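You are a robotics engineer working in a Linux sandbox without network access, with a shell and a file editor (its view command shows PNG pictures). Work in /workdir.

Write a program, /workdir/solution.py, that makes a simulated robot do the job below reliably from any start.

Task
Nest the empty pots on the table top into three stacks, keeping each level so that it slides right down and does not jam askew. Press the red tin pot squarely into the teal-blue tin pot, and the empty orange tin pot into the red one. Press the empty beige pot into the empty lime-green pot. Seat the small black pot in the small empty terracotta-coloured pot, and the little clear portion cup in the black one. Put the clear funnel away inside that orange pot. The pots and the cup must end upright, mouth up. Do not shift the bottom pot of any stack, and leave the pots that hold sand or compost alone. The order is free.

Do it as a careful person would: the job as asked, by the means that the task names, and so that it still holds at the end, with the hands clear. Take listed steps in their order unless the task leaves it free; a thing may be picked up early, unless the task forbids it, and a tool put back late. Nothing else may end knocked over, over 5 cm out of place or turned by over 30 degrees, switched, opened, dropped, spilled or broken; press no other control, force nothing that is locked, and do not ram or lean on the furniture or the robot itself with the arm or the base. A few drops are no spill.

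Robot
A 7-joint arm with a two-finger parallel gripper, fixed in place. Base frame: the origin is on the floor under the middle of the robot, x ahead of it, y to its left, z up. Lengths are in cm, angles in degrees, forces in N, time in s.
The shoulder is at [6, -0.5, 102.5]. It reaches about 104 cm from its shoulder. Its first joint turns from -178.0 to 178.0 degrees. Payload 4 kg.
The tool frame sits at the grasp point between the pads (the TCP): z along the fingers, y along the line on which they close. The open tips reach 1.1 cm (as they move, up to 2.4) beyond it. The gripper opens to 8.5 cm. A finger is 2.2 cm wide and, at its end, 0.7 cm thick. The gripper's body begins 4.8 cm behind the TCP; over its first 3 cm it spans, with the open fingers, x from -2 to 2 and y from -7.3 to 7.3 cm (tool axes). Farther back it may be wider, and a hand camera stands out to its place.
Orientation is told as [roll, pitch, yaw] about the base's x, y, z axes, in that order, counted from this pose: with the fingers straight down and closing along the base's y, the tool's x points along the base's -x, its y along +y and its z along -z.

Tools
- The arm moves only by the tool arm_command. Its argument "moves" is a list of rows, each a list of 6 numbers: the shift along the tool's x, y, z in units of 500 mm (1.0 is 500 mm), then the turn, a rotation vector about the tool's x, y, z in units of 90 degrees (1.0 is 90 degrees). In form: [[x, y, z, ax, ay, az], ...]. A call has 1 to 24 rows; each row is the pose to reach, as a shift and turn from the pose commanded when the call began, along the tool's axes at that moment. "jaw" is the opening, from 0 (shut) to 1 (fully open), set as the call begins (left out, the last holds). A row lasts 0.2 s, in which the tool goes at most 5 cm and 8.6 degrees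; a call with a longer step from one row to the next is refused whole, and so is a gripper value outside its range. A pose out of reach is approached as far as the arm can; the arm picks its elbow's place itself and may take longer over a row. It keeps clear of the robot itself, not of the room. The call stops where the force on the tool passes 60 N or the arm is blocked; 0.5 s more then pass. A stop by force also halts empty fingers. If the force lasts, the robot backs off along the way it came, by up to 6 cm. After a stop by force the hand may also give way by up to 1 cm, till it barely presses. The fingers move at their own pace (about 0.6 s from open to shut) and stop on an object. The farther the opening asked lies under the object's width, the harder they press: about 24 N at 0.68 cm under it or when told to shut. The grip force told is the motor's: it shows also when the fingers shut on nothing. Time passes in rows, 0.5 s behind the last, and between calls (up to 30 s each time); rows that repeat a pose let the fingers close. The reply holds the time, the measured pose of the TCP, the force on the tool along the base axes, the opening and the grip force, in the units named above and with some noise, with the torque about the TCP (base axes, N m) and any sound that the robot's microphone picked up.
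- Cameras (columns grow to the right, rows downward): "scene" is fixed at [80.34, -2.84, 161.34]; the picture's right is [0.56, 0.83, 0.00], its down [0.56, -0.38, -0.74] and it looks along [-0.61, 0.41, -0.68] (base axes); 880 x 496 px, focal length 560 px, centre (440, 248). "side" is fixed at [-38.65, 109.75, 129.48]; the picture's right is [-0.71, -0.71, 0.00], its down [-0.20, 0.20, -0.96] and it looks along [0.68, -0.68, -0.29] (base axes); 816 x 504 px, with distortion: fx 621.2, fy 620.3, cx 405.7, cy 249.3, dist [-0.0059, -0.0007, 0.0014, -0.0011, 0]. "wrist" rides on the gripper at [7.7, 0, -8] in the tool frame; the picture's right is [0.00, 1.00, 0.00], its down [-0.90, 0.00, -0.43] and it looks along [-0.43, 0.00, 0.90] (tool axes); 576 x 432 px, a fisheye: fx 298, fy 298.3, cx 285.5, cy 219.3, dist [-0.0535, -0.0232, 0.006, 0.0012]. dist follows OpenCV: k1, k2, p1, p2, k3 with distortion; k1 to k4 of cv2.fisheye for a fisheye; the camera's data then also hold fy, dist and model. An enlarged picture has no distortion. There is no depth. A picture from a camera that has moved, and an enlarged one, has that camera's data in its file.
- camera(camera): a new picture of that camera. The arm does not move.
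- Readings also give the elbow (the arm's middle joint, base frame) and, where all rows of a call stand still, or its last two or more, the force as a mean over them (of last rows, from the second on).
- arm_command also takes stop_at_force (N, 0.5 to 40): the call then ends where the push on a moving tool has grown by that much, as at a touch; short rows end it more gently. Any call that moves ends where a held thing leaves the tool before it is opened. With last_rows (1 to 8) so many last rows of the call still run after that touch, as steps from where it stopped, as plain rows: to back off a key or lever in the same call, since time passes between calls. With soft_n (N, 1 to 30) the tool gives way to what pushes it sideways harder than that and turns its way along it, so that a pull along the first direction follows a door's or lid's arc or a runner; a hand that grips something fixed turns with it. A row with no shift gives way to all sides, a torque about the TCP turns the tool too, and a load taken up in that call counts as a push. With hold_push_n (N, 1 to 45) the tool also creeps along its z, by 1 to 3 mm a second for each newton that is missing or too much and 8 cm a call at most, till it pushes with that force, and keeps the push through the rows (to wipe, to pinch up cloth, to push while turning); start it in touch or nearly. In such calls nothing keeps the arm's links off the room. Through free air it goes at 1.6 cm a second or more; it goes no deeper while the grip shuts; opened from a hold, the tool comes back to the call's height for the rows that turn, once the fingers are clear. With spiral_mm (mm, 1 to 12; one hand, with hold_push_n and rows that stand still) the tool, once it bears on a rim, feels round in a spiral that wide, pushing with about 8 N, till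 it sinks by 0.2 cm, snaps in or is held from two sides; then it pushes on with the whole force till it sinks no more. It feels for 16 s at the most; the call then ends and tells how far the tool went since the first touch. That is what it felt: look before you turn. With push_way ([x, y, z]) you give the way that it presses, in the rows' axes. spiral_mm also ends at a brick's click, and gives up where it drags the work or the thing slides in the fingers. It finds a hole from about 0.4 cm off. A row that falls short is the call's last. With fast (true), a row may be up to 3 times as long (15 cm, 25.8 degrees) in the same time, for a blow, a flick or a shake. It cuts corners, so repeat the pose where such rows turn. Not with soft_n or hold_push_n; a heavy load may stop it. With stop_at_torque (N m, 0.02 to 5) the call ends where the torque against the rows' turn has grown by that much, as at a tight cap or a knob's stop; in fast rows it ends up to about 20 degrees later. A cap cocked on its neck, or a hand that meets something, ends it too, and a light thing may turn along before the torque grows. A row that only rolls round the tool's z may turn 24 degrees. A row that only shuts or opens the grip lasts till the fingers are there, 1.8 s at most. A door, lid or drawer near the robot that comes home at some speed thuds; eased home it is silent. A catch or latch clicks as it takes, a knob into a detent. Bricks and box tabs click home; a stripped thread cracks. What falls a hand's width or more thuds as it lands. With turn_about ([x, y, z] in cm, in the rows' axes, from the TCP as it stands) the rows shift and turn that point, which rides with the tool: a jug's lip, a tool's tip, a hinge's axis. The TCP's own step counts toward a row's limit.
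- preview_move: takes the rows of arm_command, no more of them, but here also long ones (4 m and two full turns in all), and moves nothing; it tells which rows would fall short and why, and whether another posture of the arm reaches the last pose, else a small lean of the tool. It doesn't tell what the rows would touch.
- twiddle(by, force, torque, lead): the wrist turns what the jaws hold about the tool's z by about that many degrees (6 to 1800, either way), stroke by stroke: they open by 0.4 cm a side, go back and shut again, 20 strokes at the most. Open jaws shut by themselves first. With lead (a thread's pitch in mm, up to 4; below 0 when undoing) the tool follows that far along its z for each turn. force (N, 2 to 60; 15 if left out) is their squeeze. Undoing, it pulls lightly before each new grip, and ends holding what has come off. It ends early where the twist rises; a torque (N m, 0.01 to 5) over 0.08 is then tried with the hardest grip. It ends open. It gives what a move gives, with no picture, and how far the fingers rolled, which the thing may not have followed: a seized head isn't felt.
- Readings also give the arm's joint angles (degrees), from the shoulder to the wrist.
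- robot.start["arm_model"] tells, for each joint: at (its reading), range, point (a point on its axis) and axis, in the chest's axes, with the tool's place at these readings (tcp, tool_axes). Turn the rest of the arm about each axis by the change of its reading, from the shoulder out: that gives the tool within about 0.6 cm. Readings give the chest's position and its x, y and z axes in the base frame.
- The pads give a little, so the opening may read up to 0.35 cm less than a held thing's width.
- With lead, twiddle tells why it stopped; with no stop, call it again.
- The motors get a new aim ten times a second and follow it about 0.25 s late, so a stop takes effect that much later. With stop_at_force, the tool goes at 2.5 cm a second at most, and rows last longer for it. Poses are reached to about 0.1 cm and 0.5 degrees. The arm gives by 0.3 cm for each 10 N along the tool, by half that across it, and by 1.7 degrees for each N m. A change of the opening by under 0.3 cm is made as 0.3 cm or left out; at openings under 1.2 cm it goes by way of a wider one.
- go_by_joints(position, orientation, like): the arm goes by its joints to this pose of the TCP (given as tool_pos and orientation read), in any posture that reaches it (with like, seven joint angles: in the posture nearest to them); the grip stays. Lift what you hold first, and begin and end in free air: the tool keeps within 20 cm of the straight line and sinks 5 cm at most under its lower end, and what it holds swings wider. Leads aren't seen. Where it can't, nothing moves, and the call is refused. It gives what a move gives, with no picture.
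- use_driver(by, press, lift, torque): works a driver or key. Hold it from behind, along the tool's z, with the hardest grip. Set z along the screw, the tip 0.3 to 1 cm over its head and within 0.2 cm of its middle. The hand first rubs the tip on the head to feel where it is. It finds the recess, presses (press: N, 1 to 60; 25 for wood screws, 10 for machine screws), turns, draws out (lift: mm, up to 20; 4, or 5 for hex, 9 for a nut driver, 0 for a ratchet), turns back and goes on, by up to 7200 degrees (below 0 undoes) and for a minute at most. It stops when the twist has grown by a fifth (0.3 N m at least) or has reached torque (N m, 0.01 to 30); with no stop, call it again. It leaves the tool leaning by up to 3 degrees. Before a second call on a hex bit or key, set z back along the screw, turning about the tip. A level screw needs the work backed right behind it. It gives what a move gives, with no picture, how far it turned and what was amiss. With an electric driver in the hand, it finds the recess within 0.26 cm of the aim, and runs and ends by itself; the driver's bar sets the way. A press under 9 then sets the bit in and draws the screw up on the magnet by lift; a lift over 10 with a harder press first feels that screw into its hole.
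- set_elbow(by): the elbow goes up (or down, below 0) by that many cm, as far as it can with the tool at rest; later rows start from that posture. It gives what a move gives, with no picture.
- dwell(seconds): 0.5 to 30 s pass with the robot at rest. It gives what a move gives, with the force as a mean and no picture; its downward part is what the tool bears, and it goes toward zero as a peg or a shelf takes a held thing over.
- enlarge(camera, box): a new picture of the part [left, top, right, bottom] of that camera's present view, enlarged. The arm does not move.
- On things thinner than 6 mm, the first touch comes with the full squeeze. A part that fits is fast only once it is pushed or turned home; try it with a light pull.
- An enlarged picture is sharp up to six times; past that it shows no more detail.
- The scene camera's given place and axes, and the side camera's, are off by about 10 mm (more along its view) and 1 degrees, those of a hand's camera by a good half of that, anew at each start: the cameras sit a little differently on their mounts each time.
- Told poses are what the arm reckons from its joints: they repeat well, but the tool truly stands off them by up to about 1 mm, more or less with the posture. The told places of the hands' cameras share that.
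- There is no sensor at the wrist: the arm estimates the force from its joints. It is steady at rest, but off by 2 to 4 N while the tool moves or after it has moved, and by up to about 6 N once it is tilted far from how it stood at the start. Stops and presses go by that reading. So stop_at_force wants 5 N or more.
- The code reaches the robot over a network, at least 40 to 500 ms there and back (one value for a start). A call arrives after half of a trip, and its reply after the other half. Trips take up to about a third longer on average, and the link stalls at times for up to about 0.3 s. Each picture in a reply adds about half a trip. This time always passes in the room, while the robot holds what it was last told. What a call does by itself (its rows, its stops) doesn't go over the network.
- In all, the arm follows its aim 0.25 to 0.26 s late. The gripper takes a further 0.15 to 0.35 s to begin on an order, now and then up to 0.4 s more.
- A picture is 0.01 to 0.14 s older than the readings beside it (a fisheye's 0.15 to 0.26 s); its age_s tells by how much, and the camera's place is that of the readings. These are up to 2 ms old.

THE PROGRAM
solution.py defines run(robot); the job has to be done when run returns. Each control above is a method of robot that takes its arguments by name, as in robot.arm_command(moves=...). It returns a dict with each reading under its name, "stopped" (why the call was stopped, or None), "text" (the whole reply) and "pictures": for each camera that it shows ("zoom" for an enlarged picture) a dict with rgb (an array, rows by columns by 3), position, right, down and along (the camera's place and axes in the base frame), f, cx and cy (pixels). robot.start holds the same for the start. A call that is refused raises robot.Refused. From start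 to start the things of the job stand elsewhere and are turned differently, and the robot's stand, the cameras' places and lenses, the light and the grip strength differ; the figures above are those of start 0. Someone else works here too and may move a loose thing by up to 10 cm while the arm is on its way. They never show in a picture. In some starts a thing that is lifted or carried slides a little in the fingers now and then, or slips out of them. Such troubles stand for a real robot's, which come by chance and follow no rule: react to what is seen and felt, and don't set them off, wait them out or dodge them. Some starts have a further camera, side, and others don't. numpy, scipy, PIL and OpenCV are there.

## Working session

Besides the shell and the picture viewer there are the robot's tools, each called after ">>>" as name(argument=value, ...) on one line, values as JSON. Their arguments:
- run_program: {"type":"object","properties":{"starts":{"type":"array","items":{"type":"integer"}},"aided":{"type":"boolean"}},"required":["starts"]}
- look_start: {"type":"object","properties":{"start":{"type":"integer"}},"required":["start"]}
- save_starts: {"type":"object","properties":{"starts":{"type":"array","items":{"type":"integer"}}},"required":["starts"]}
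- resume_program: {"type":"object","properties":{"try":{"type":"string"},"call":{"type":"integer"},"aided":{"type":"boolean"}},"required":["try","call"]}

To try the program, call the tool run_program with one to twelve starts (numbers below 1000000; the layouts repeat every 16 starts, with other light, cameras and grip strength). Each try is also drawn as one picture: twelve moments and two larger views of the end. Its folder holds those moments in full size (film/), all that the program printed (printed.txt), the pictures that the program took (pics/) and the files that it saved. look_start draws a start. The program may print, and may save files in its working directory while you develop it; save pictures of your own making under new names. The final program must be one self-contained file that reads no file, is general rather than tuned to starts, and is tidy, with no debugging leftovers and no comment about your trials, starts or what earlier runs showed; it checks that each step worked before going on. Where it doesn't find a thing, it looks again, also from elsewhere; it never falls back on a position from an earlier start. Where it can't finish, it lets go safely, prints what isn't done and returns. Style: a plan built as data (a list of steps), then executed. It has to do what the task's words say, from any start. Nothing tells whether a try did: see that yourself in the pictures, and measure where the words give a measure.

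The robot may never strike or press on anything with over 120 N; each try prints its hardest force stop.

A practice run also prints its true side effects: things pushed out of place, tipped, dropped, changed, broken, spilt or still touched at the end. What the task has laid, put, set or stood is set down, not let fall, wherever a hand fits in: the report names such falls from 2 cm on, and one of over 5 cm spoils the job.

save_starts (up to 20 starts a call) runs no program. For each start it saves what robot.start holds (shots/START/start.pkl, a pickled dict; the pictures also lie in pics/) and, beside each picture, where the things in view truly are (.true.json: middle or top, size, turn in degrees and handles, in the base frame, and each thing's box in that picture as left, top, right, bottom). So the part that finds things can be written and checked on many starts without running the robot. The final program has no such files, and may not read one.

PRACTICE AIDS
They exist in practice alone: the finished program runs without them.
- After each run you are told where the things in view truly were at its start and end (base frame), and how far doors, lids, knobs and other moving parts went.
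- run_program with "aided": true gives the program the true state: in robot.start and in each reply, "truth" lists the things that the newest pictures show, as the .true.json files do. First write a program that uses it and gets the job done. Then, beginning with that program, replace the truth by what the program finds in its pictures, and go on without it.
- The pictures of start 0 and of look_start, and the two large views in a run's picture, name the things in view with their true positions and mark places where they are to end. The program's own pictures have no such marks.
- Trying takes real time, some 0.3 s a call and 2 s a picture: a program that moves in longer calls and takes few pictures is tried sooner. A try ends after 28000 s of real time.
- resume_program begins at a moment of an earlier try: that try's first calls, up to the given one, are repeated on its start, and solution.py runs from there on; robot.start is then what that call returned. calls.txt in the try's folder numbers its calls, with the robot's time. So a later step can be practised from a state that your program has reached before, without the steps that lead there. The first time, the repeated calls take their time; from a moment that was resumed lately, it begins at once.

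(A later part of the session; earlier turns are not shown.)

>>> run_program(starts=[34,37,39,44,45,46], aided=true)

```text
start 34: the program ran to its end; ended at 2663 s after 1012 calls; force stops 0; side effects: none; picture: runs/026_start34/film.png
truly, at the start (base frame, cm): tin plant pot middle [47.5, 38.4, 91.7], turned -25.0 degrees; tin plant pot middle [26.2, 33.2, 91.6], turned 135.0 degrees; tin plant pot middle [41.5, 16.6, 91.6], turned -85.0 degrees; fibre plant pot middle [46.4, 54.7, 90.3], turned 135.0 degrees; fibre plant pot middle [31.8, 48.8, 90.5], turned 135.0 degrees; spare nursery pot middle [61.5, 36.1, 88.1], turned 135.0 degrees; spare nursery pot middle [12.6, 69.9, 88.1], turned 116.0 degrees; portion cup middle [7.8, 61.5, 87.1], turned 135.0 degrees; funnel middle [20.9, 54.7, 86.6], turned 100.0 degrees; pebble middle [12.5, 45.2, 90.9], turned -57.0 degrees; terrarium middle [4.3, 45.4, 98.5], turned 135.0 degrees; pebble middle [3.3, 48.0, 91.0], turned -176.0 degrees; cork stopper middle [7.3, 27.9, 87.2], turned 135.0 degrees; cork stopper middle [17.8, 19.1, 87.2], turned -175.0 degrees; pebble middle [17.7, 53.6, 85.9], turned 173.0 degrees; planting stick middle [25.3, 19.1, 85.2], turned 99.0 degrees
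truly, at the end (base frame, cm): tin plant pot middle [26.3, 33.3, 95.4], turned 55.0 degrees; tin plant pot middle [26.3, 33.3, 91.6], turned 135.0 degrees; tin plant pot middle [26.3, 33.3, 98.2], turned -66.0 degrees; fibre plant pot middle [31.8, 48.6, 92.9], turned 39.0 degrees; fibre plant pot middle [31.7, 48.6, 90.5], turned 138.0 degrees; spare nursery pot middle [12.4, 69.8, 90.4], turned -163.0 degrees; spare nursery pot middle [12.4, 69.8, 88.1], turned 115.0 degrees; portion cup middle [12.5, 69.7, 89.8], turned 21.0 degrees; funnel middle [54.0, 40.1, 89.4], turned -54.0 degrees; pebble middle [12.5, 45.2, 90.9], turned -57.0 degrees; terrarium middle [4.3, 45.4, 98.5], turned 135.0 degrees; pebble middle [3.3, 48.0, 91.0], turned -176.0 degrees; cork stopper middle [7.3, 27.9, 87.2], turned 135.0 degrees; cork stopper middle [17.8, 19.1, 87.2], turned -175.0 degrees; pebble middle [17.7, 53.6, 85.9], turned 173.0 degrees; planting stick middle [25.3, 19.1, 85.2], turned 99.0 degrees
put the funnel away in the orange pot: the funnel is not to be seen
put the funnel away in the orange pot: the funnel is not to be seen
put the funnel away in the orange pot: the funnel is not to be seen
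put the funnel away in the orange pot: the funnel is not to be seen
put the funnel away in the orange pot: the funnel is not to be seen
put the funnel away in the orange pot: the funnel is not to be seen
put the funnel away in the orange pot: the funnel is not to be seen
put the funnel away in the orange pot: the funnel is not to be seen
Not done: put the funnel away in the orange pot

start 37: the program ran to its end; ended at 625 s after 317 calls; force stops 0; side effects: none; picture: runs/026_start37/film.png
truly, at the start (base frame, cm): tin plant pot middle [43.9, 41.9, 91.7], turned -25.0 degrees; tin plant pot middle [22.6, 36.8, 91.6], turned 135.0 degrees; tin plant pot middle [36.1, 23.3, 91.6], turned 135.0 degrees; fibre plant pot middle [42.8, 58.2, 90.3], turned 135.0 degrees; fibre plant pot middle [28.3, 52.3, 90.5], turned 135.0 degrees; spare nursery pot middle [55.6, 32.3, 88.1], turned 50.0 degrees; spare nursery pot middle [11.3, 70.7, 88.1], turned 135.0 degrees; portion cup middle [4.2, 65.1, 87.1], turned 135.0 degrees; funnel middle [17.4, 58.2, 86.6], turned 100.0 degrees; planting stick middle [21.8, 22.6, 85.2], turned 99.0 degrees; cork stopper middle [14.2, 22.7, 87.2], turned -175.0 degrees; planting stick middle [48.7, 46.2, 85.2], turned 105.0 degrees; pebble middle [8.9, 48.8, 90.9], turned -57.0 degrees; cork stopper middle [3.8, 31.5, 87.2], turned 135.0 degrees
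truly, at the end (base frame, cm): tin plant pot middle [22.7, 36.7, 95.4], turned 54.0 degrees; tin plant pot middle [22.7, 36.7, 91.6], turned 135.0 degrees; tin plant pot middle [22.7, 36.7, 98.3], turned 167.0 degrees; fibre plant pot middle [28.3, 52.2, 93.0], turned 38.0 degrees; fibre plant pot middle [28.2, 52.2, 90.5], turned 137.0 degrees; spare nursery pot middle [11.4, 70.7, 90.4], turned 156.0 degrees; spare nursery pot middle [11.4, 70.7, 88.1], turned 135.0 degrees; portion cup middle [11.1, 70.3, 89.8], turned 8.0 degrees; funnel middle [22.7, 36.6, 96.1], turned -14.0 degrees; cork stopper middle [14.2, 22.7, 87.2], turned -175.0 degrees; planting stick middle [21.8, 22.6, 85.2], turned 99.0 degrees; pebble middle [8.9, 48.8, 90.9], turned -57.0 degrees; cork stopper middle [3.8, 31.5, 87.2], turned 135.0 degrees; terrarium middle [0.8, 48.9, 98.5], turned 135.0 degrees; pebble middle [-0.2, 51.5, 91.0], turned -176.0 degrees
All steps are done.

start 39: the program ran to its end; ended at 668 s after 313 calls; force stops 0; side effects: none; picture: runs/026_start39/film.png
truly, at the start (base frame, cm): tin plant pot middle [51.0, 34.8, 91.7], turned -25.0 degrees; tin plant pot middle [29.7, 29.7, 91.6], turned 135.0 degrees; tin plant pot middle [44.4, 12.6, 91.6], turned -90.0 degrees; fibre plant pot middle [49.9, 51.1, 90.3], turned 135.0 degrees; fibre plant pot middle [35.4, 45.3, 90.5], turned 135.0 degrees; spare nursery pot middle [65.1, 32.5, 88.1], turned 135.0 degrees; spare nursery pot middle [15.7, 65.8, 88.1], turned 45.0 degrees; portion cup middle [11.3, 58.0, 87.1], turned 135.0 degrees; funnel middle [24.4, 51.2, 86.6], turned 100.0 degrees; planting stick middle [28.9, 15.6, 85.2], turned 99.0 degrees; cork stopper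 middle [21.3, 15.6, 87.2], turned -175.0 degrees; pebble middle [16.0, 41.7, 90.9], turned -57.0 degrees; planting stick middle [55.7, 39.2, 85.2], turned 105.0 degrees; cork stopper middle [10.8, 24.4, 87.2], turned 135.0 degrees; planting stick middle [30.3, 53.2, 85.2], turned 78.0 degrees; pebble middle [21.3, 50.1, 85.9], turned 173.0 degrees
truly, at the end (base frame, cm): tin plant pot middle [29.9, 29.4, 95.4], turned -13.0 degrees; tin plant pot middle [29.9, 29.4, 91.6], turned 135.0 degrees; tin plant pot middle [29.9, 29.4, 98.2], turned -83.0 degrees; fibre plant pot middle [35.4, 45.3, 92.9], turned -152.0 degrees; fibre plant pot middle [35.4, 45.3, 90.5], turned 134.0 degrees; spare nursery pot middle [15.6, 65.9, 90.3], turned -174.0 degrees; spare nursery pot middle [15.6, 65.9, 88.1], turned 42.0 degrees; portion cup middle [15.6, 65.9, 89.7], turned -95.0 degrees; funnel middle [29.8, 29.4, 95.9], turned -19.0 degrees; cork stopper middle [21.3, 15.6, 87.2], turned -175.0 degrees; planting stick middle [28.9, 15.6, 85.2], turned 99.0 degrees; pebble middle [16.0, 41.7, 90.9], turned -57.0 degrees; cork stopper middle [10.8, 24.4, 87.2], turned 135.0 degrees; terrarium middle [7.9, 41.9, 98.5], turned 135.0 degrees; pebble middle [6.9, 44.4, 91.0], turned -176.0 degrees; pebble middle [21.3, 50.1, 85.9], turned 173.0 degrees
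All steps are done.

start 44: the program ran to its end; ended at 572 s after 290 calls; force stops 0; side effects: none; picture: runs/026_start44/film.png
truly, at the start (base frame, cm): tin plant pot middle [43.9, 41.9, 91.7], turned -25.0 degrees; tin plant pot middle [22.6, 36.8, 91.6], turned 135.0 degrees; tin plant pot middle [34.4, 27.4, 91.6], turned 38.0 degrees; fibre plant pot middle [42.8, 58.2, 90.3], turned 135.0 degrees; fibre plant pot middle [28.3, 52.3, 90.5], turned 135.0 degrees; spare nursery pot middle [58.0, 39.6, 88.1], turned 135.0 degrees; spare nursery pot middle [11.3, 70.7, 88.1], turned 135.0 degrees; portion cup middle [4.2, 65.1, 87.1], turned 135.0 degrees; funnel middle [17.4, 58.2, 86.6], turned 100.0 degrees; planting stick middle [21.8, 22.6, 85.2], turned 99.0 degrees; cork stopper middle [14.2, 22.7, 87.2], turned -175.0 degrees; cork stopper middle [3.8, 31.5, 87.2], turned 135.0 degrees; pebble middle [8.9, 48.8, 90.9], turned -57.0 degrees; terrarium middle [0.8, 48.9, 98.5], turned 135.0 degrees; planting stick middle [48.7, 46.2, 85.2], turned 105.0 degrees
truly, at the end (base frame, cm): tin plant pot middle [22.3, 36.9, 95.4], turned -49.0 degrees; tin plant pot middle [22.3, 36.9, 91.6], turned 133.0 degrees; tin plant pot middle [22.3, 36.9, 98.3], turned 39.0 degrees; fibre plant pot middle [28.2, 52.3, 93.1], turned 64.0 degrees; fibre plant pot middle [28.2, 52.3, 90.5], turned 136.0 degrees; spare nursery pot middle [11.5, 71.0, 90.4], turned -125.0 degrees; spare nursery pot middle [11.5, 71.0, 88.1], turned 139.0 degrees; portion cup middle [11.2, 70.6, 89.8], turned -6.0 degrees; funnel middle [22.3, 37.0, 96.1], turned -6.0 degrees; cork stopper middle [14.2, 22.7, 87.2], turned -175.0 degrees; planting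 stick middle [21.8, 22.6, 85.2], turned 99.0 degrees; pebble middle [8.9, 48.8, 90.9], turned -57.0 degrees; cork stopper middle [3.8, 31.5, 87.2], turned 135.0 degrees; terrarium middle [0.8, 48.9, 98.5], turned 135.0 degrees; pebble middle [-0.2, 51.5, 91.0], turned -176.0 degrees
All steps are done.

start 45: the program ran to its end; ended at 2182 s after 971 calls; force stops 0; side effects: none; picture: runs/026_start45/film.png
truly, at the start (base frame, cm): tin plant pot middle [51.0, 34.8, 91.7], turned -25.0 degrees; tin plant pot middle [29.7, 29.7, 91.6], turned 135.0 degrees; tin plant pot middle [44.3, 13.8, 91.6], turned 66.0 degrees; fibre plant pot middle [49.9, 51.1, 90.3], turned 135.0 degrees; fibre plant pot middle [35.4, 45.3, 90.5], turned 135.0 degrees; spare nursery pot middle [64.1, 27.2, 88.1], turned -28.0 degrees; spare nursery pot middle [16.3, 65.3, 88.1], turned 54.0 degrees; portion cup middle [11.3, 58.0, 87.1], turned 135.0 degrees; funnel middle [24.4, 51.2, 86.6], turned 100.0 degrees; pebble middle [16.0, 41.7, 90.9], turned -57.0 degrees; planting stick middle [28.9, 15.6, 85.2], turned 99.0 degrees; cork stopper middle [21.3, 15.6, 87.2], turned -175.0 degrees; cork stopper middle [10.8, 24.4, 87.2], turned 135.0 degrees; planting stick middle [55.7, 39.2, 85.2], turned 105.0 degrees; pebble middle [21.3, 50.1, 85.9], turned 173.0 degrees; terrarium middle [7.9, 41.9, 98.5], turned 135.0 degrees
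truly, at the end (base frame, cm): tin plant pot middle [29.7, 29.7, 95.4], turned -13.0 degrees; tin plant pot middle [29.7, 29.7, 91.6], turned 136.0 degrees; tin plant pot middle [29.7, 29.7, 98.3], turned 75.0 degrees; fibre plant pot middle [35.4, 45.4, 93.1], turned -153.0 degrees; fibre plant pot middle [35.5, 45.4, 90.5], turned 135.0 degrees; spare nursery pot middle [16.2, 65.3, 90.3], turned 23.0 degrees; spare nursery pot middle [16.2, 65.3, 88.1], turned 53.0 degrees; portion cup middle [16.2, 65.1, 89.7], turned -95.0 degrees; funnel middle [47.9, 28.9, 89.0], turned -45.0 degrees; pebble middle [16.0, 41.7, 90.9], turned -57.0 degrees; cork stopper middle [21.3, 15.6, 87.2], turned -175.0 degrees; terrarium middle [7.9, 41.9, 98.5], turned 135.0 degrees; cork stopper middle [10.8, 24.4, 87.2], turned 135.0 degrees; pebble middle [6.9, 44.4, 91.0], turned -176.0 degrees; planting stick middle [28.9, 15.6, 85.2], turned 99.0 degrees; pebble middle [21.3, 50.1, 85.9], turned 173.0 degrees
put the funnel away in the orange pot: the funnel is not to be seen
put the funnel away in the orange pot: the funnel is not to be seen
put the funnel away in the orange pot: the funnel is not to be seen
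put the funnel away in the orange pot: the funnel is not to be seen
put the funnel away in the orange pot: the funnel is not to be seen
put the funnel away in the orange pot: the funnel is not to be seen
put the funnel away in the orange pot: the funnel is not to be seen
put the funnel away in the orange pot: the funnel is not to be seen
Not done: put the funnel away in the orange pot

start 46: the program ran to its end; ended at 630 s after 302 calls; force stops 0; side effects: none; picture: runs/026_start46/film.png
truly, at the start (base frame, cm): tin plant pot middle [51.0, 34.8, 91.7], turned -25.0 degrees; tin plant pot middle [29.7, 29.7, 91.6], turned 135.0 degrees; tin plant pot middle [42.7, 11.9, 91.6], turned -113.0 degrees; fibre plant pot middle [49.9, 51.1, 90.3], turned 135.0 degrees; fibre plant pot middle [35.4, 45.3, 90.5], turned 135.0 degrees; spare nursery pot middle [65.1, 32.5, 88.1], turned 135.0 degrees; spare nursery pot middle [18.4, 63.6, 88.1], turned 135.0 degrees; portion cup middle [11.3, 58.0, 87.1], turned 135.0 degrees; funnel middle [24.4, 51.2, 86.6], turned 100.0 degrees; cork stopper middle [21.3, 15.6, 87.2], turned -175.0 degrees; planting stick middle [28.9, 15.6, 85.2], turned 99.0 degrees; cork stopper middle [10.8, 24.4, 87.2], turned 135.0 degrees; pebble middle [16.0, 41.7, 90.9], turned -57.0 degrees
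truly, at the end (base frame, cm): tin plant pot middle [29.9, 29.7, 95.5], turned -29.0 degrees; tin plant pot middle [29.9, 29.7, 91.6], turned 134.0 degrees; tin plant pot middle [29.9, 29.7, 97.7], turned -131.0 degrees; fibre plant pot middle [35.3, 45.2, 93.3], turned 176.0 degrees; fibre plant pot middle [35.3, 45.2, 90.5], turned 134.0 degrees; spare nursery pot middle [18.3, 63.8, 90.5], turned 146.0 degrees; spare nursery pot middle [18.3, 63.8, 88.1], turned 135.0 degrees; portion cup middle [18.0, 63.7, 89.9], turned -96.0 degrees; funnel middle [29.8, 29.9, 95.5], turned -18.0 degrees; cork stopper middle [21.3, 15.6, 87.2], turned -175.0 degrees; planting stick middle [28.9, 15.6, 85.2], turned 99.0 degrees; pebble middle [16.0, 41.7, 90.9], turned -57.0 degrees; cork stopper middle [10.8, 24.4, 87.2], turned 135.0 degrees; terrarium middle [7.9, 41.9, 98.5], turned 135.0 degrees; pebble middle [6.9, 44.4, 91.0], turned -176.0 degrees; pebble middle [21.3, 50.1, 85.9], turned 173.0 degrees
All steps are done.
```

```bash
cd /workdir; for k in 34 45; do grep -A30 "STEP put the funnel" runs/026_start$k/log.txt | head -26 | cut -c1-150| sed 's/  */ /g'; echo; done; for k in 37 39 44 46; do grep "track funnel" runs/026_start$k/log.txt | cut -c1-150| sed 's/  */ /g'; echo; done
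```

```text
 490.0 #45 == STEP put the funnel away in the orange pot
 490.0 #45 locate funnel
 490.0 #45 spots funnel [[23.64, 53.24, 88.02], [42.39, 48.3, 88.02], [39.51, 59.01, 88.02], [7.03, 61.79, 85.13]]
 509.5 #47 track funnel 2 True [0.15, 0.17, 0.03, 0.01] [24.15, 53.12, 88.02] err [-0.09, 0.2, 0.12] tilt 109.0/71
 509.5 #47 sweep
 561.4 #56 pose to take it score 4.34 of 3 at [23.48, 53.48, 88.61] tilt 24.0
 569.1 #57 track funnel 1 False [0.15] [24.15, 53.12, 88.02] err [-0.09, 0.2, 0.12] tilt 109.0/71
 569.1 #57 locate funnel
 587.9 #59 track funnel 2 True [0.21, 0.22, 0.03, 0.01] [24.1, 53.1, 88.02] err [-0.13, 0.2, 0.12] tilt 109.0/71
 587.9 #59 pose to take it score 4.3 of 3 at [23.44, 53.46, 88.61] tilt 24.0
 603.9 #60 track funnel 1 False [0.15] [24.1, 53.1, 88.02] err [-0.13, 0.2, 0.12] tilt 109.0/71
 613.2 #60 grasp z 88.65 F [-1.8, 1.0, 1.7] w 5.56 29.3 
 615.7 #60 take z 95.6 F [-1.6, -0.2, -0.4] w 5.56 29.0 err [-0.12, 0.12, 0.1] tilt 109.1/71
 615.7 #60 pose to set it down score 17.96 of 126 at [53.09, 39.31, 87.64] tilt 52.0
 633.0 #60 !! arm_command [1.2, 1.0, 4.0]
 633.0 #60 lower z 88.06 F [1.2, 1.0, 4.0] w 5.56 29.4 err [0.09, 0.11, 0.25] tilt 32.9/147
 635.4 #60 opened z 88.04 F [1.1, 1.2, 2.5] w 7.64 0.0 err [-1.32, 1.79, 1.13] tilt 32.9/171
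 637.9 #60 locate funnel
 664.8 #62 track funnel 2 False [0.1, 0.08, 0.05, 0.01] [53.22, 38.92, 85.13] err [-0.78, -1.18, -0.27] tilt 0.0/171
 671.9 #63 track funnel 3 False [0.11, 0.04, 0.02, 0.01] [53.22, 38.92, 85.13] err [-0.78, -1.18, -0.27] tilt 0.0/171
 680.3 #64 track funnel 4 False [0.11, 0.05, 0.05, 0.01] [53.22, 38.92, 85.13] err [-0.78, -1.18, -0.27] tilt 0.0/171
 680.3 #64 sweep
 730.3 #73 spots funnel [[50.12, 44.85, 88.02], [58.1, 37.83, 88.02], [33.09, 58.8, 88.02], [22.06, 25.18, 88.02]]
 755.4 #75 track funnel 2 False [0.04, 0.07, 0.04, 0.03] [50.12, 44.85, 88.02] err [-0.61, 2.86, -2.68] tilt 109.0/171
 763.0 #76 track funnel 3 False [0.05, 0.07, 0.05, 0.04] [50.12, 44.85, 88.02] err [-0.61, 2.86, -2.68] tilt 109.0/171
 782.0 #77 track funnel 4 False [0.05, 0.05, 0.04, 0.03] [50.12, 44.85, 88.02] err [-0.61, 2.86, -2.68] tilt 109.0/171

 462.1 #46 == STEP put the funnel away in the orange pot
 462.1 #46 locate funnel
 462.1 #46 spots funnel [[27.28, 49.27, 88.03], [54.43, 11.7, 88.03], [42.18, 63.23, 88.03], [25.75, 20.85, 88.03]]
 479.1 #48 track funnel 2 True [0.26] [27.73, 49.35, 88.03] err [-0.03, -0.11, 0.12] tilt 109.0/71
 479.1 #48 sweep
 523.0 #57 pose to take it score 4.34 of 3 at [27.06, 49.7, 88.62] tilt 24.0
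 531.7 #58 track funnel 1 True [0.26] [27.69, 49.36, 88.03] err [-0.06, -0.08, 0.12] tilt 109.0/71
 540.3 #58 grasp z 88.63 F [1.0, 0.3, 1.4] w 5.51 15.5 
 542.5 #58 take z 95.65 F [1.1, -0.7, 1.0] w 5.51 15.1 err [0.02, -0.02, 0.16] tilt 109.0/71
 542.5 #58 pose to set it down score 17.96 of 143 at [46.77, 31.28, 87.64] tilt 52.0
 557.7 #58 lower z 87.65 F [1.4, -0.4, 1.8] w 5.51 15.1 err [0.09, -0.16, 0.02] tilt 33.2/146
 559.6 #58 opened z 87.63 F [1.4, -0.4, 1.6] w 7.6 0.0 err [-3.11, 4.02, 1.12] tilt 32.9/180
 562.0 #58 locate funnel
 582.9 #60 track funnel 2 False [0.05, 0.07, 0.05, 0.02] [47.13, 30.95, 85.14] err [-0.77, 2.05, 0.14] tilt 0.0/180
 589.0 #61 track funnel 3 False [0.06, 0.06, 0.06, 0.04] [47.13, 30.95, 85.14] err [-0.77, 2.05, 0.14] tilt 0.0/180
 598.0 #62 track funnel 4 False [0.04, 0.06, 0.05, 0.02] [47.13, 30.95, 85.14] err [-0.77, 2.05, 0.14] tilt 0.0/180
 598.0 #62 sweep
 639.5 #71 spots funnel [[73.11, 32.56, 88.03], [15.39, 31.05, 88.03], [83.31, 38.56, 88.03], [5.28, 28.47, 88.03]]
 660.2 #73 track funnel 2 False [0.04, 0.1, 0.1, 0.03] [73.11, 32.56, 88.03] err [28.11, 6.09, -2.28] tilt 109.0/180
 665.9 #74 track funnel 3 False [0.05, 0.13, 0.1, 0.02] [73.11, 32.56, 88.03] err [28.11, 6.09, -2.28] tilt 109.0/180
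 674.3 #75 track funnel 4 False [0.06, 0.04, 0.03, 0.02] [73.11, 32.56, 88.03] err [28.11, 6.09, -2.28] tilt 109.0/180
 683.3 #76 NOROUTE [24.31, 18.2, 101.31] [-0.47, 0.61, -0.63] [-0.91, 18.35, 98.54] [0.65, 0.6, -0.47] [4.82, 3.83] [4.81, 7.63]
 683.3 #76 NOROUTE [24.31, 18.2, 101.31] [-0.47, 0.61, -0.63] [-2.22, 12.79, 105.31] [0.63, 0.54, -0.56] [4.82, 9.75] [4.81, 1.12]
 683.3 #76 NOROUTE [24.31, 18.2, 101.31] [-0.47, 0.61, -0.63] [6.92, 12.9, 98.54] [0.26, 0.84, -0.47] [4.82, 3.83] [4.81, 3.14]
 683.3 #76 NOROUTE [24.31, 18.2, 101.31] [-0.47, 0.61, -0.63] [-1.67, 10.96, 103.86] [0.6, 0.65, -0.47] [4.82, 9.15] [4.81, 0.49]
 703.2 #78 track funnel 2 False [-0.01, 0.14, 0.09, 0.09] [83.31, 38.56, 88.03] err [38.31, 12.09, -2.28] tilt 109.0/180

 447.4 #49 track funnel 2 True [0.26] [20.66, 56.49, 88.0] err [-0.09, 0.04, 0.09] tilt 109.0/71
 497.2 #59 track funnel 1 True [0.17] [20.74, 56.26, 88.0] err [0.02, -0.11, 0.09] tilt 109.0/71
 550.6 #61 track funnel 2 True [0.19, 0.06, 0.06, 0.03] [45.33, 40.88, 85.1] err [0.13, -0.12, 0.1] tilt 0.0/180
 559.5 #62 track funnel 1 False [0.03] [45.33, 40.88, 85.1] err [0.13, -0.12, 0.1] tilt 0.0/180
 579.3 #64 track funnel 2 True [0.21, 0.05, 0.04, 0.03] [45.3, 40.95, 85.1] err [0.1, -0.05, 0.1] tilt 0.0/180
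 585.0 #65 track funnel 1 False [0.03] [45.3, 40.95, 85.1] err [0.1, -0.05, 0.1] tilt 0.0/180

 494.9 #47 track funnel 2 True [0.28] [27.82, 49.44, 87.96] err [0.08, 0.02, 0.06] tilt 109.0/71
 545.9 #57 track funnel 1 True [0.24] [27.79, 49.37, 87.96] err [0.04, -0.06, 0.06] tilt 109.0/71
 596.6 #59 track funnel 2 True [0.29] [47.25, 32.75, 85.07] err [0.05, -0.05, 0.07] tilt 0.0/180
 604.0 #60 track funnel 1 False [0.09] [47.25, 32.75, 85.07] err [0.05, -0.05, 0.07] tilt 0.0/180
 622.6 #62 track funnel 2 True [0.21, 0.07, 0.04, 0.04] [47.26, 32.74, 85.07] err [0.06, -0.06, 0.07] tilt 0.0/180
 628.4 #63 track funnel 1 False [0.12] [47.26, 32.74, 85.07] err [0.06, -0.06, 0.07] tilt 0.0/180

 403.3 #47 track funnel 2 True [0.3] [20.59, 56.45, 87.99] err [-0.16, 0.01, 0.09] tilt 109.0/71
 455.6 #57 track funnel 1 True [0.24] [20.58, 56.48, 87.99] err [-0.17, 0.03, 0.09] tilt 109.0/71
 504.8 #59 track funnel 2 True [0.29] [40.8, 39.69, 85.1] err [-0.1, -0.01, 0.1] tilt 0.0/180
 510.6 #60 track funnel 1 False [0.09] [40.8, 39.69, 85.1] err [-0.1, -0.01, 0.1] tilt 0.0/180
 527.1 #62 track funnel 2 True [0.25] [40.82, 39.66, 85.1] err [-0.08, -0.04, 0.1] tilt 0.0/180
 530.6 #63 track funnel 1 False [0.13] [40.82, 39.66, 85.1] err [-0.08, -0.04, 0.1] tilt 0.0/180

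 448.4 #49 track funnel 2 True [0.3] [27.73, 49.39, 87.99] err [-0.02, -0.05, 0.09] tilt 109.0/71
 504.2 #59 track funnel 1 True [0.26] [27.68, 49.42, 87.99] err [-0.07, -0.03, 0.09] tilt 109.0/71
 559.4 #61 track funnel 2 True [0.26] [48.68, 33.41, 85.1] err [-0.02, -0.09, 0.1] tilt 0.0/180
 565.5 #62 track funnel 1 False [0.1] [48.68, 33.41, 85.1] err [-0.02, -0.09, 0.1] tilt 0.0/180
 583.2 #64 track funnel 2 True [0.26] [48.71, 33.37, 85.1] err [0.01, -0.13, 0.1] tilt 0.0/180
 587.2 #65 track funnel 1 False [0.13] [48.71, 33.37, 85.1] err [0.01, -0.13, 0.1] tilt 0.0/180
```

```bash
cd /workdir && wc -l src/*.py && cat src/10_head.py src/20_arm.py
```

```text
  202 src/10_head.py
  268 src/20_arm.py
  367 src/30_vision.py
  347 src/40_world.py
  410 src/50_job.py
 1594 total
"""Nest the empty pots into three stacks and put the funnel away in the orange one.

The wrist camera is calibrated on the pots' rims and then finds everything.  A pot
is pinched by its wall, measured in the hand, levelled, lowered and pressed home.
The hand fits deep into a pot only when nearly shut, so the funnel is first stood
on its mouth and then lowered in by its spout.

Lengths are in cm, angles in degrees, forces in N; a pose is a 4 x 4 matrix in the
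base frame.
"""
import contextlib
import functools
import itertools
import math
from dataclasses import dataclass
from typing import Callable

import cv2
import numpy as np
from numpy.linalg import inv, norm
from scipy.optimize import least_squares
from scipy.spatial.transform import Rotation


@dataclass(frozen=True)
class Shape:
    """An upright, tapered pot."""
    radius: float       # outside of the rim
    rim: float          # width of the rim
    wall: float         # radius of the wall's middle, at the top
    foot: float         # radius at the bottom
    height: float
    taper: float        # lean of the wall


NAMES = {"teal": "teal-blue tin pot", "red": "red tin pot", "orange": "orange tin pot",
         "lime": "lime-green pot", "beige": "beige pot", "terracotta": "terracotta-coloured pot",
         "black": "black pot", "cup": "portion cup", "funnel": "funnel"}
SHAPES = {
    "teal": Shape(6.52, 0.3, 5.95, 4.55, 13.2, 6.8),
    "red": Shape(6.66, 0.3, 6.14, 4.6, 13.4, 6.8),
    "orange": Shape(6.56, 0.3, 6.0, 4.55, 13.2, 6.8),
    "lime": Shape(5.95, 0.25, 5.62, 4.35, 11.0, 7.5),
    "beige": Shape(5.77, 0.25, 5.52, 4.3, 10.6, 7.5),
    "terracotta": Shape(4.03, 0.3, 3.55, 2.75, 6.2, 8.0),
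    "black": Shape(4.03, 0.3, 3.55, 2.75, 6.2, 8.0),
    "cup": Shape(2.72, 0.25, 2.42, 1.8, 4.2, 9.0),
}
COLOURS = {     # ranges of hue, saturation and value
    "teal": ((165, 208), (0.22, 1), (0.08, 1)),
    "red": ((-22, 2), (0.6, 1), (0.15, 1)),
    "orange": ((8, 42), (0.78, 1), (0.45, 1)),
    "lime": ((52, 80), (0.45, 1), (0.3, 1)),
    "beige": ((28, 54), (0.18, 0.66), (0.35, 1)),
    "terracotta": ((2, 24), (0.55, 1), (0.08, 0.75)),
    "black": ((0, 360), (0, 0.62), (0, 0.35)),
    "cup": ((0, 360), (0, 0.35), (0.35, 1)),
    "funnel": ((0, 360), (0, 0.5), (0.2, 1)),
    "terrarium": ((45, 125), (0.35, 1), (0.05, 0.9)),
}
FUNNEL_LENGTH = 8.0
FUNNEL_PROFILE = ((0.0, 3.0), (0.5, 3.0), (4.3, 0.52), (8.0, 0.39))   # (from the mouth, radius)
FUNNEL_REST = 19.0      # lying on its side, it points this far down to the spout
# A glass terrarium as steps of (radius, top).
JAR_PROFILE = ((11.3, 9), (11.1, 10), (10.8, 11), (10.5, 12), (10.1, 13), (9.6, 14), (9.1, 15), (8.5, 16),
               (7.9, 17), (7.3, 18), (6.6, 20), (5.3, 22), (4.6, 27.2))
CLUTTER_HEIGHT = 6.0    # corks, pebbles and sticks stay under this

UP = np.array([0.0, 0.0, 1.0])
HAND_DOWN = np.diag([-1.0, 1.0, -1.0])
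SHOULDER = np.array([6.0, 0.0, 102.5])
UPPER_ARM, FOREARM, WRIST_TO_TCP = 42.08, 31.43, 30.95
MAST_AZIMUTH = 110.0    # farther left, the upper arm meets the robot's own mast
FULL_OPENING = 8.5


class StepFailed(Exception):
    """This attempt at a step did not work."""


# ------------------------------------------------------------------ geometry

def sin(angle):
    return np.sin(np.radians(angle))


def cos(angle):
    return np.cos(np.radians(angle))


def unit(v):
    return v / np.maximum(norm(v, axis=-1, keepdims=True), 1e-9)


def heading(angle):
    """Level unit vector(s) at this azimuth."""
    return np.stack([cos(angle), sin(angle), np.zeros(np.shape(angle))], -1)


def azimuth(v):
    return math.degrees(math.atan2(v[1], v[0]))


def angle_between(a, b):
    return np.degrees(np.arccos(np.clip((unit(a) * unit(b)).sum(-1), -1, 1)))


def level_distance(a, b):
    return math.hypot(a[0] - b[0], a[1] - b[1])


def origin(poses):
    return poses[..., :3, 3]


def tilt(pose):
    return angle_between(pose[:3, 2], UP)


def rotation(axis, angle):
    return Rotation.from_rotvec(unit(np.asarray(axis, float)) * math.radians(angle)).as_matrix()


def rotation_onto(a, b):
    """The smallest rotation that takes direction a to direction b."""
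    return rotation(np.cross(a, b), angle_between(a, b))


def make_pose(position, axes=np.eye(3)):
    pose = np.eye(4)
    pose[:3, :3], pose[:3, 3] = axes, position
    return pose


def tool_axes(y, z):
    return np.stack([np.cross(y, z), y, z], 1)


def moved(poses, shift):
    poses = np.array(poses)
    poses[..., :3, 3] += shift
    return poses


def backed_off(poses, distance):
    return moved(poses, -distance * poses[..., :3, 2])


def all_round(pose):
    """The pose turned about its own z, in steps of 10 degrees."""
    return pose @ np.array([make_pose(0, rotation(UP, angle)) for angle in range(0, 360, 10)])


def leaning(angle):
    """A turn about y, as a pose."""
    return make_pose(0, rotation((0, 1, 0), angle))


def transform(poses, points):
    """These points as one pose, or each of many, places them."""
    shift = origin(poses) if poses.ndim == 2 else origin(poses)[:, None]
    return points @ np.swapaxes(poses[..., :3, :3], -1, -2) + shift


def pose_gap(a, b):
    """Distance and angle between two poses."""
    turn = Rotation.from_matrix(a[:3, :3].T @ b[:3, :3]).magnitude()
    return norm(a[:3, 3] - b[:3, 3]), math.degrees(turn)


def twist(a, b):
    """The part of the turn from pose a to pose(s) b that is about the vertical."""
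    _, _, z, w = Rotation.from_matrix(b[..., :3, :3] @ a[:3, :3].T).as_quat().T
    return (2 * np.degrees(np.arctan2(z, w)) + 180) % 360 - 180


def around_robot(distance, angle, height):
    return SHOULDER * [1, 1, 0] + distance * heading(angle) + height * UP


def bearing(pose):
    """The azimuth at which the pose lies from the shoulder."""
    return azimuth(origin(pose) - SHOULDER)


def interpolate(a, b, step, turn, spin=None):
    """Poses from a (left out) to b on an arc round the robot; spin is the turn about the vertical."""
    spin = twist(a, b) if spin is None else spin
    rest = Rotation.from_matrix((rotation(UP, spin) @ a[:3, :3]).T @ b[:3, :3]).as_rotvec()
    whole_turn = abs(spin) + math.degrees(norm(rest))
    count = max(1, math.ceil(pose_gap(a, b)[0] / step), math.ceil(whole_turn / turn))
    t = np.arange(1, count + 1)[:, None] / count
    first, last = (np.array([level_distance(origin(pose), SHOULDER), bearing(pose), pose[2, 3]])
                   for pose in (a, b))
    distance, angle, height = (first + t * (last - first)).T
    poses = np.tile(np.eye(4), (count, 1, 1))
    poses[:, :3, 3] = around_robot(distance[:, None], angle, height[:, None])
    poses[:, :3, :3] = (Rotation.from_rotvec(t * UP * math.radians(spin)).as_matrix()
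                        @ a[:3, :3] @ Rotation.from_rotvec(t * rest).as_matrix())
    return poses


# ------------------------------------------------------- the arm and its room

def link_angle(opening):
    return math.degrees(math.asin((opening / 2 - 0.57) / 5.75))


def tip_reach(opening):
    """How far the finger tips stand out beyond the TCP."""
    return 1.1 + 5.75 * (cos(link_angle(opening)) - cos(40))


def hand_spheres(opening):
    """The hand and wrist as spheres (x, y, z, radius) in the tool frame."""
    half, tip, crank = opening / 2, tip_reach(opening), 33.2 - link_angle(opening)
    low = np.array([half + 2.55, tip - 5.1])
    high = np.array([3.06 + 3.17 * cos(crank), -8.35 + 3.17 * sin(crank)])
    spheres = [(0, 0, -7, 2.6), (8.2, 0, -10.2, 2.1), (-4.1, 0, -10.4, 2.6), (0, 0, -13.5, 4.1),
               (0, 0, -17, 4.2), (0, 0, -21, 4.5), (0, 0, -25, 4.8), (0, 0, -WRIST_TO_TCP, 5.6)]
    for side in (-1, 1):
        spheres += [(x, side * (half + 0.6), tip - back, 0.75)
                    for x in (-0.45, 0.45) for back in (0.7, 2.0, 3.4)]
        spheres += [(0, side * y, z, 1.3) for y, z in (low, (low + high) / 2, high)]
        spheres += [(0, side * 2.3, -9, 2.4), (5.5, side * 2.5, -15.8, 2.4)]
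    return np.array(spheres, float)


def posture(poses):
    """Wrist and elbow (held high) for each pose, and the room (cm) left to the joints' limits."""
    x, z = poses[:, :3, 0], poses[:, :3, 2]
    wrist = poses[:, :3, 3] - WRIST_TO_TCP * z
    span = norm(wrist - SHOULDER, axis=1, keepdims=True)
    out = (wrist - SHOULDER) / span
    along = np.minimum((UPPER_ARM ** 2 - FOREARM ** 2 + span ** 2) / (2 * span), UPPER_ARM)
    above = unit(UP - out * out[:, 2:])
    elbow = SHOULDER + along * out + np.sqrt(UPPER_ARM ** 2 - along ** 2) * above
    forearm = unit(wrist - elbow)
    side = unit(np.cross(out, above))
    bend_axis = unit(np.cross(z, forearm))
    joint1 = np.degrees(np.arctan2(out[:, 1], out[:, 0]))
    joint2 = 90 - angle_between(elbow - SHOULDER, out * [1, 1, 0])
    joint5 = angle_between(bend_axis, side)
    joint6 = angle_between(forearm, z)
    joint7 = angle_between(x, np.cross(bend_axis, z))
    room = np.min([73.0 - span[:, 0], (MAST_AZIMUTH - joint1) / 3, (joint2 - 5) / 2, (135 - joint5) / 4,
                   (115 - joint6) / 2, (joint6 - 15) / 4, (165 - joint7) / 4], axis=0)
    return wrist, elbow, room


class Room:
    """Upright cylinders (x, y, radius, top) on a floor, and a hand that moves among them."""

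    def __init__(self, cylinders, floor, opening, load=None):
        self.cylinders = np.array(cylinders, float).reshape(-1, 4)
        self.floor = floor
        self.loaded = load is not None
        self.spheres = hand_spheres(opening)
        if self.loaded:
            self.spheres = np.vstack([self.spheres, load])

    def distance(self, points, floor):
        """How far each point is from the nearby cylinders and from a floor at this height."""
        gap = points[..., 2] - floor
        flat = points.reshape(-1, 3)
        off = norm(self.cylinders[:, :2] - np.clip(self.cylinders[:, :2], flat.min(0)[:2], flat.max(0)[:2]), axis=1)
        for x, y, radius, top in self.cylinders[off < self.cylinders[:, 2] + 10]:
            beside = np.hypot(points[..., 0] - x, points[..., 1] - y) - radius
            over = points[..., 2] - top
            gap = np.minimum(gap, np.hypot(np.maximum(beside, 0), np.maximum(over, 0))
                             + np.minimum(np.maximum(beside, over), 0))
        return gap

    def margins(self, poses):
        """For each pose: its distance from all obstacles and its room to the joints' limits."""
        poses = np.asarray(poses).reshape(-1, 4, 4)
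        wrist, elbow, reach = posture(poses)
        forearm = wrist[:, None] + np.linspace(0.15, 1, 7)[:, None] * (elbow - wrist)[:, None]
        centres = np.concatenate([transform(poses, self.spheres[:, :3]), forearm], 1)
        radii = np.concatenate([self.spheres[:, 3], np.full(7, 4.8)])
        return (self.distance(centres, self.floor) - radii).min(1), reach

    def comfort(self, *stages):
        """A score for each of several ways to work, given by their poses at each stage."""
        gap, reach = (m.reshape(len(stages), -1).min(0) for m in self.margins(stages))
        score = 2 * np.sqrt(np.clip(gap, 0, 4)) + np.sqrt(np.clip(reach, 0, 3))
        return np.where((gap < 0.2) | (reach < 0), -math.inf, score)

    def _leg(self, a, b, least):
        """Cost and poses of the straight way from a to b, turning the way the wrist allows."""
        short = twist(a, b)
        for spin in (short, short - math.copysign(360, short)):
            poses = interpolate(a, b, 2.0, 6.0, spin)
            if posture(poses)[2].min() < least[1]:
                continue
            gap, reach = self.margins(poses)
            if gap.min() >= least[0]:
                tight = 1.5 * np.maximum(4 - gap, 0) ** 2 + np.maximum(2 - reach, 0) ** 2
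                return (1 + tight).sum(), (b, spin)
        return math.inf, None

    def _waypoints(self, pose):
        """Poses above this one and shifted; an empty hand may also point down or outward."""
        out = heading(bearing(pose))
        ways = [pose[:3, 2]] + [out * sin(lean) - UP * cos(lean) for lean in (8, 28) if not self.loaded]
        shifts = ((0, 0), (-5, 0), (-12, 0), (6, 0), (13, 0), (-4, 9), (-4, -9))
        poses = np.array([make_pose(origin(pose) + rise * UP + ahead * out + aside * np.cross(UP, out),
                                    rotation_onto(pose[:3, 2], way) @ pose[:3, :3])
                          for rise in (0, 4, 8, 13, 18, 24) for ahead, aside in shifts for way in ways])
        return [pose, *poses[self.comfort(poses) > 0]]

    def route(self, start, goal):
        """A list of (pose, spin) that leads clear of everything to the goal, or None."""
        gap, reach = self.margins([start, goal])
        least = (min(0.5, gap[0] - 0.1, max(gap[1] - 0.1, 0.1)), min(0.0, reach[0] - 0.1))
        cost, leg = self._leg(start, goal, least)
        best = (cost, [leg])
        if cost < 1.3 * len(interpolate(start, goal, 2.0, 6.0)) + 2:
            return best[1]
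        firsts = [(*self._leg(start, via, least), via) for via in self._waypoints(start)]
        lasts = [(*self._leg(via, goal, least), via) for via in self._waypoints(goal)]
        pairs = [(a[0] + b[0] + norm(a[2][:3, 3] - b[2][:3, 3]) / 2, a, b)
                 for a in firsts if a[1] for b in lasts if b[1]]
        pairs.sort(key=lambda pair: pair[0])
        for tried, (bound, first, last) in enumerate(pairs):
            if bound >= best[0] or (tried > 400 and best[0] < math.inf):
                break
            cost, leg = self._leg(first[2], last[2], least)
            if first[0] + cost + last[0] < best[0]:
                best = (first[0] + cost + last[0], [first[1], leg, last[1]])
        return best[1] if best[0] < math.inf else None


class Arm:
    """Moves of the tool to poses in the base frame."""

    def __init__(self, robot):
        self.robot = robot
        self.reading = robot.start

    @property
    def pose(self):
        axes = Rotation.from_euler("xyz", self.reading["orientation"], degrees=True).as_matrix()
        return make_pose(self.reading["tool_pos"], axes @ HAND_DOWN)

    @property
    def opening(self):
        return self.reading["gripper_width"]

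    def send(self, poses, **options):
        """One call through these poses; tells whether it was stopped on the way."""
        steps = inv(self.pose) @ np.asarray(poses)
        turns = Rotation.from_matrix(steps[:, :3, :3]).as_rotvec() / (math.pi / 2)
        rows = np.hstack([steps[:, :3, 3] / 50, turns])
        try:
            self.reading = self.robot.arm_command(moves=rows.tolist(), **options)
        except self.robot.Refused as refusal:
            raise StepFailed(f"the move was refused: {refusal}") from refusal
        return bool(self.reading["stopped"])

    def rest(self, seconds=0.5):
        self.reading = self.robot.dwell(seconds=seconds)

    def unfold(self):
        """Go up and out by the joints, into the posture that the planning counts on."""
        angle = bearing(self.pose)
        with contextlib.suppress(self.robot.Refused):
            self.reading = self.robot.go_by_joints(
                position=around_robot(48, angle, self.pose[2, 3] + 4).tolist(),
                orientation=[0, 14, angle - math.copysign(180, angle)], like=[angle, 17, 0, 52, 0, 97, 0])

    def follow(self, legs, step=3.0, turn=6.0):
        """Go through free air along legs of (pose, spin) and come to rest at their end."""
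        poses = [self.pose]
        for goal, spin in legs:
            poses += list(interpolate(poses[-1], goal, step, turn, spin))
        done = 1
        while done < len(poses):
            chunk = poses[done:done + 22]
            done += len(chunk)
            self._arrive(chunk, step, turn)
        if pose_gap(self.pose, poses[-1])[0] > 0.12:
            self._arrive([poses[-1]], step, turn)

    def _arrive(self, poses, step, turn):
        goal = poses[-1]
        for _ in range(3):
            if self.send(list(poses) + [poses[-1]]):
                raise StepFailed("the move was stopped: " + self.reading["stopped"])
            distance, angle = pose_gap(self.pose, goal)
            if distance < 0.6 and angle < 1.5:
                return
            self.rest()
            distance, angle = pose_gap(self.pose, goal)
            if distance > 6 or angle > 20:
                break
            poses = interpolate(self.pose, goal, step, turn)
        raise StepFailed("the arm fell short of its aim")

    def go(self, goal, step=1.5):
        self.follow([(goal, None)], step, 4.0)

    def travel(self, goal, room):
        """Go to the goal by a route that keeps clear of everything in the room."""
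        legs = room.route(self.pose, goal)
        if legs is None:
            raise StepFailed("there is no clear way")
        self.follow(legs, *((2.0, 5.0) if room.loaded else (3.5, 7.0)))
        self.raise_elbow()

    def raise_elbow(self):
        off = posture(self.pose[None])[1][0] - self.reading["elbow"]
        if norm(off) > 8:
            self.reading = self.robot.set_elbow(by=float(off[2]))

    def feel(self, goal):
        """Go slowly toward the goal; tells whether the tool met something well short of it."""
        for _ in range(2):      # the force is only an estimate, so one stop may be a false one
            poses = interpolate(self.pose, goal, 0.3, 2.0)
            stopped = any(self.send(poses[i:i + 24], stop_at_force=6.0) for i in range(0, len(poses), 24))
            if not stopped or pose_gap(self.pose, goal)[0] < 0.5:
                return False
        return True

    def press_down(self, force):
        way = self.pose[:3, :3].T @ -UP
        self.send([self.pose] * 10, hold_push_n=force, push_way=way.tolist())

    def set_jaw(self, opening):
        self.send([self.pose] * 4, jaw=float(np.clip(opening / FULL_OPENING, 0, 1)))


def rim_pinch(shape, depth, flip, lean):
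    """The tool's pose, in the frame of the mouth's middle, for pinching a pot's wall."""
    out = heading(0)
    down = -(UP * cos(shape.taper) + out * sin(shape.taper))
    normal = out * cos(shape.taper) - UP * sin(shape.taper)
    axes = tool_axes(flip * normal, down) @ rotation((0, 1, 0), lean)
    tips = out * shape.wall + down * (depth - 0.8 * abs(sin(lean)))
    return make_pose(tips - tip_reach(0.5) * axes[:, 2], axes)


def centred_grip(height, lean=0.0, roll=0.0):
    """The tool's pose, in a body's frame, with the shut tips on its axis at this height."""
    axes = HAND_DOWN @ rotation((1, 0, 0), roll) @ rotation((0, 1, 0), lean)
    return make_pose(UP * height - tip_reach(0.5) * axes[:, 2], axes)


def lying_grip(along, beyond, opening, lean, roll=0.0, flip=1):
    """The tool's pose, in the lying funnel's frame, across a point of its axis; it leans to the spout."""
    down = np.array([cos(lean - FUNNEL_REST), 0, -sin(lean - FUNNEL_REST)])
    axes = tool_axes(flip * heading(-90), down)
    return make_pose(0, rotation(UP, roll)) @ make_pose(UP * along + down * (beyond - tip_reach(opening)), axes)


def body_spheres(name):
    """Small spheres over a thing, in its own frame."""
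    if name == "funnel":
        profile = FUNNEL_PROFILE
    else:
        shape = SHAPES[name]
        profile = ((-0.3, shape.radius), (-shape.height / 2, (shape.radius + shape.foot) / 2),
                   (0.3 - shape.height, shape.foot))
    ring = heading(np.arange(0, 360, 30))
    points = np.vstack([ring * max(radius - 0.3, 0) + UP * height for height, radius in profile])
    return np.hstack([points, np.full((len(points), 1), 0.4)])


def placed(pose, spheres):
    return np.hstack([transform(pose, spheres[:, :3]), spheres[:, 3:]])
```

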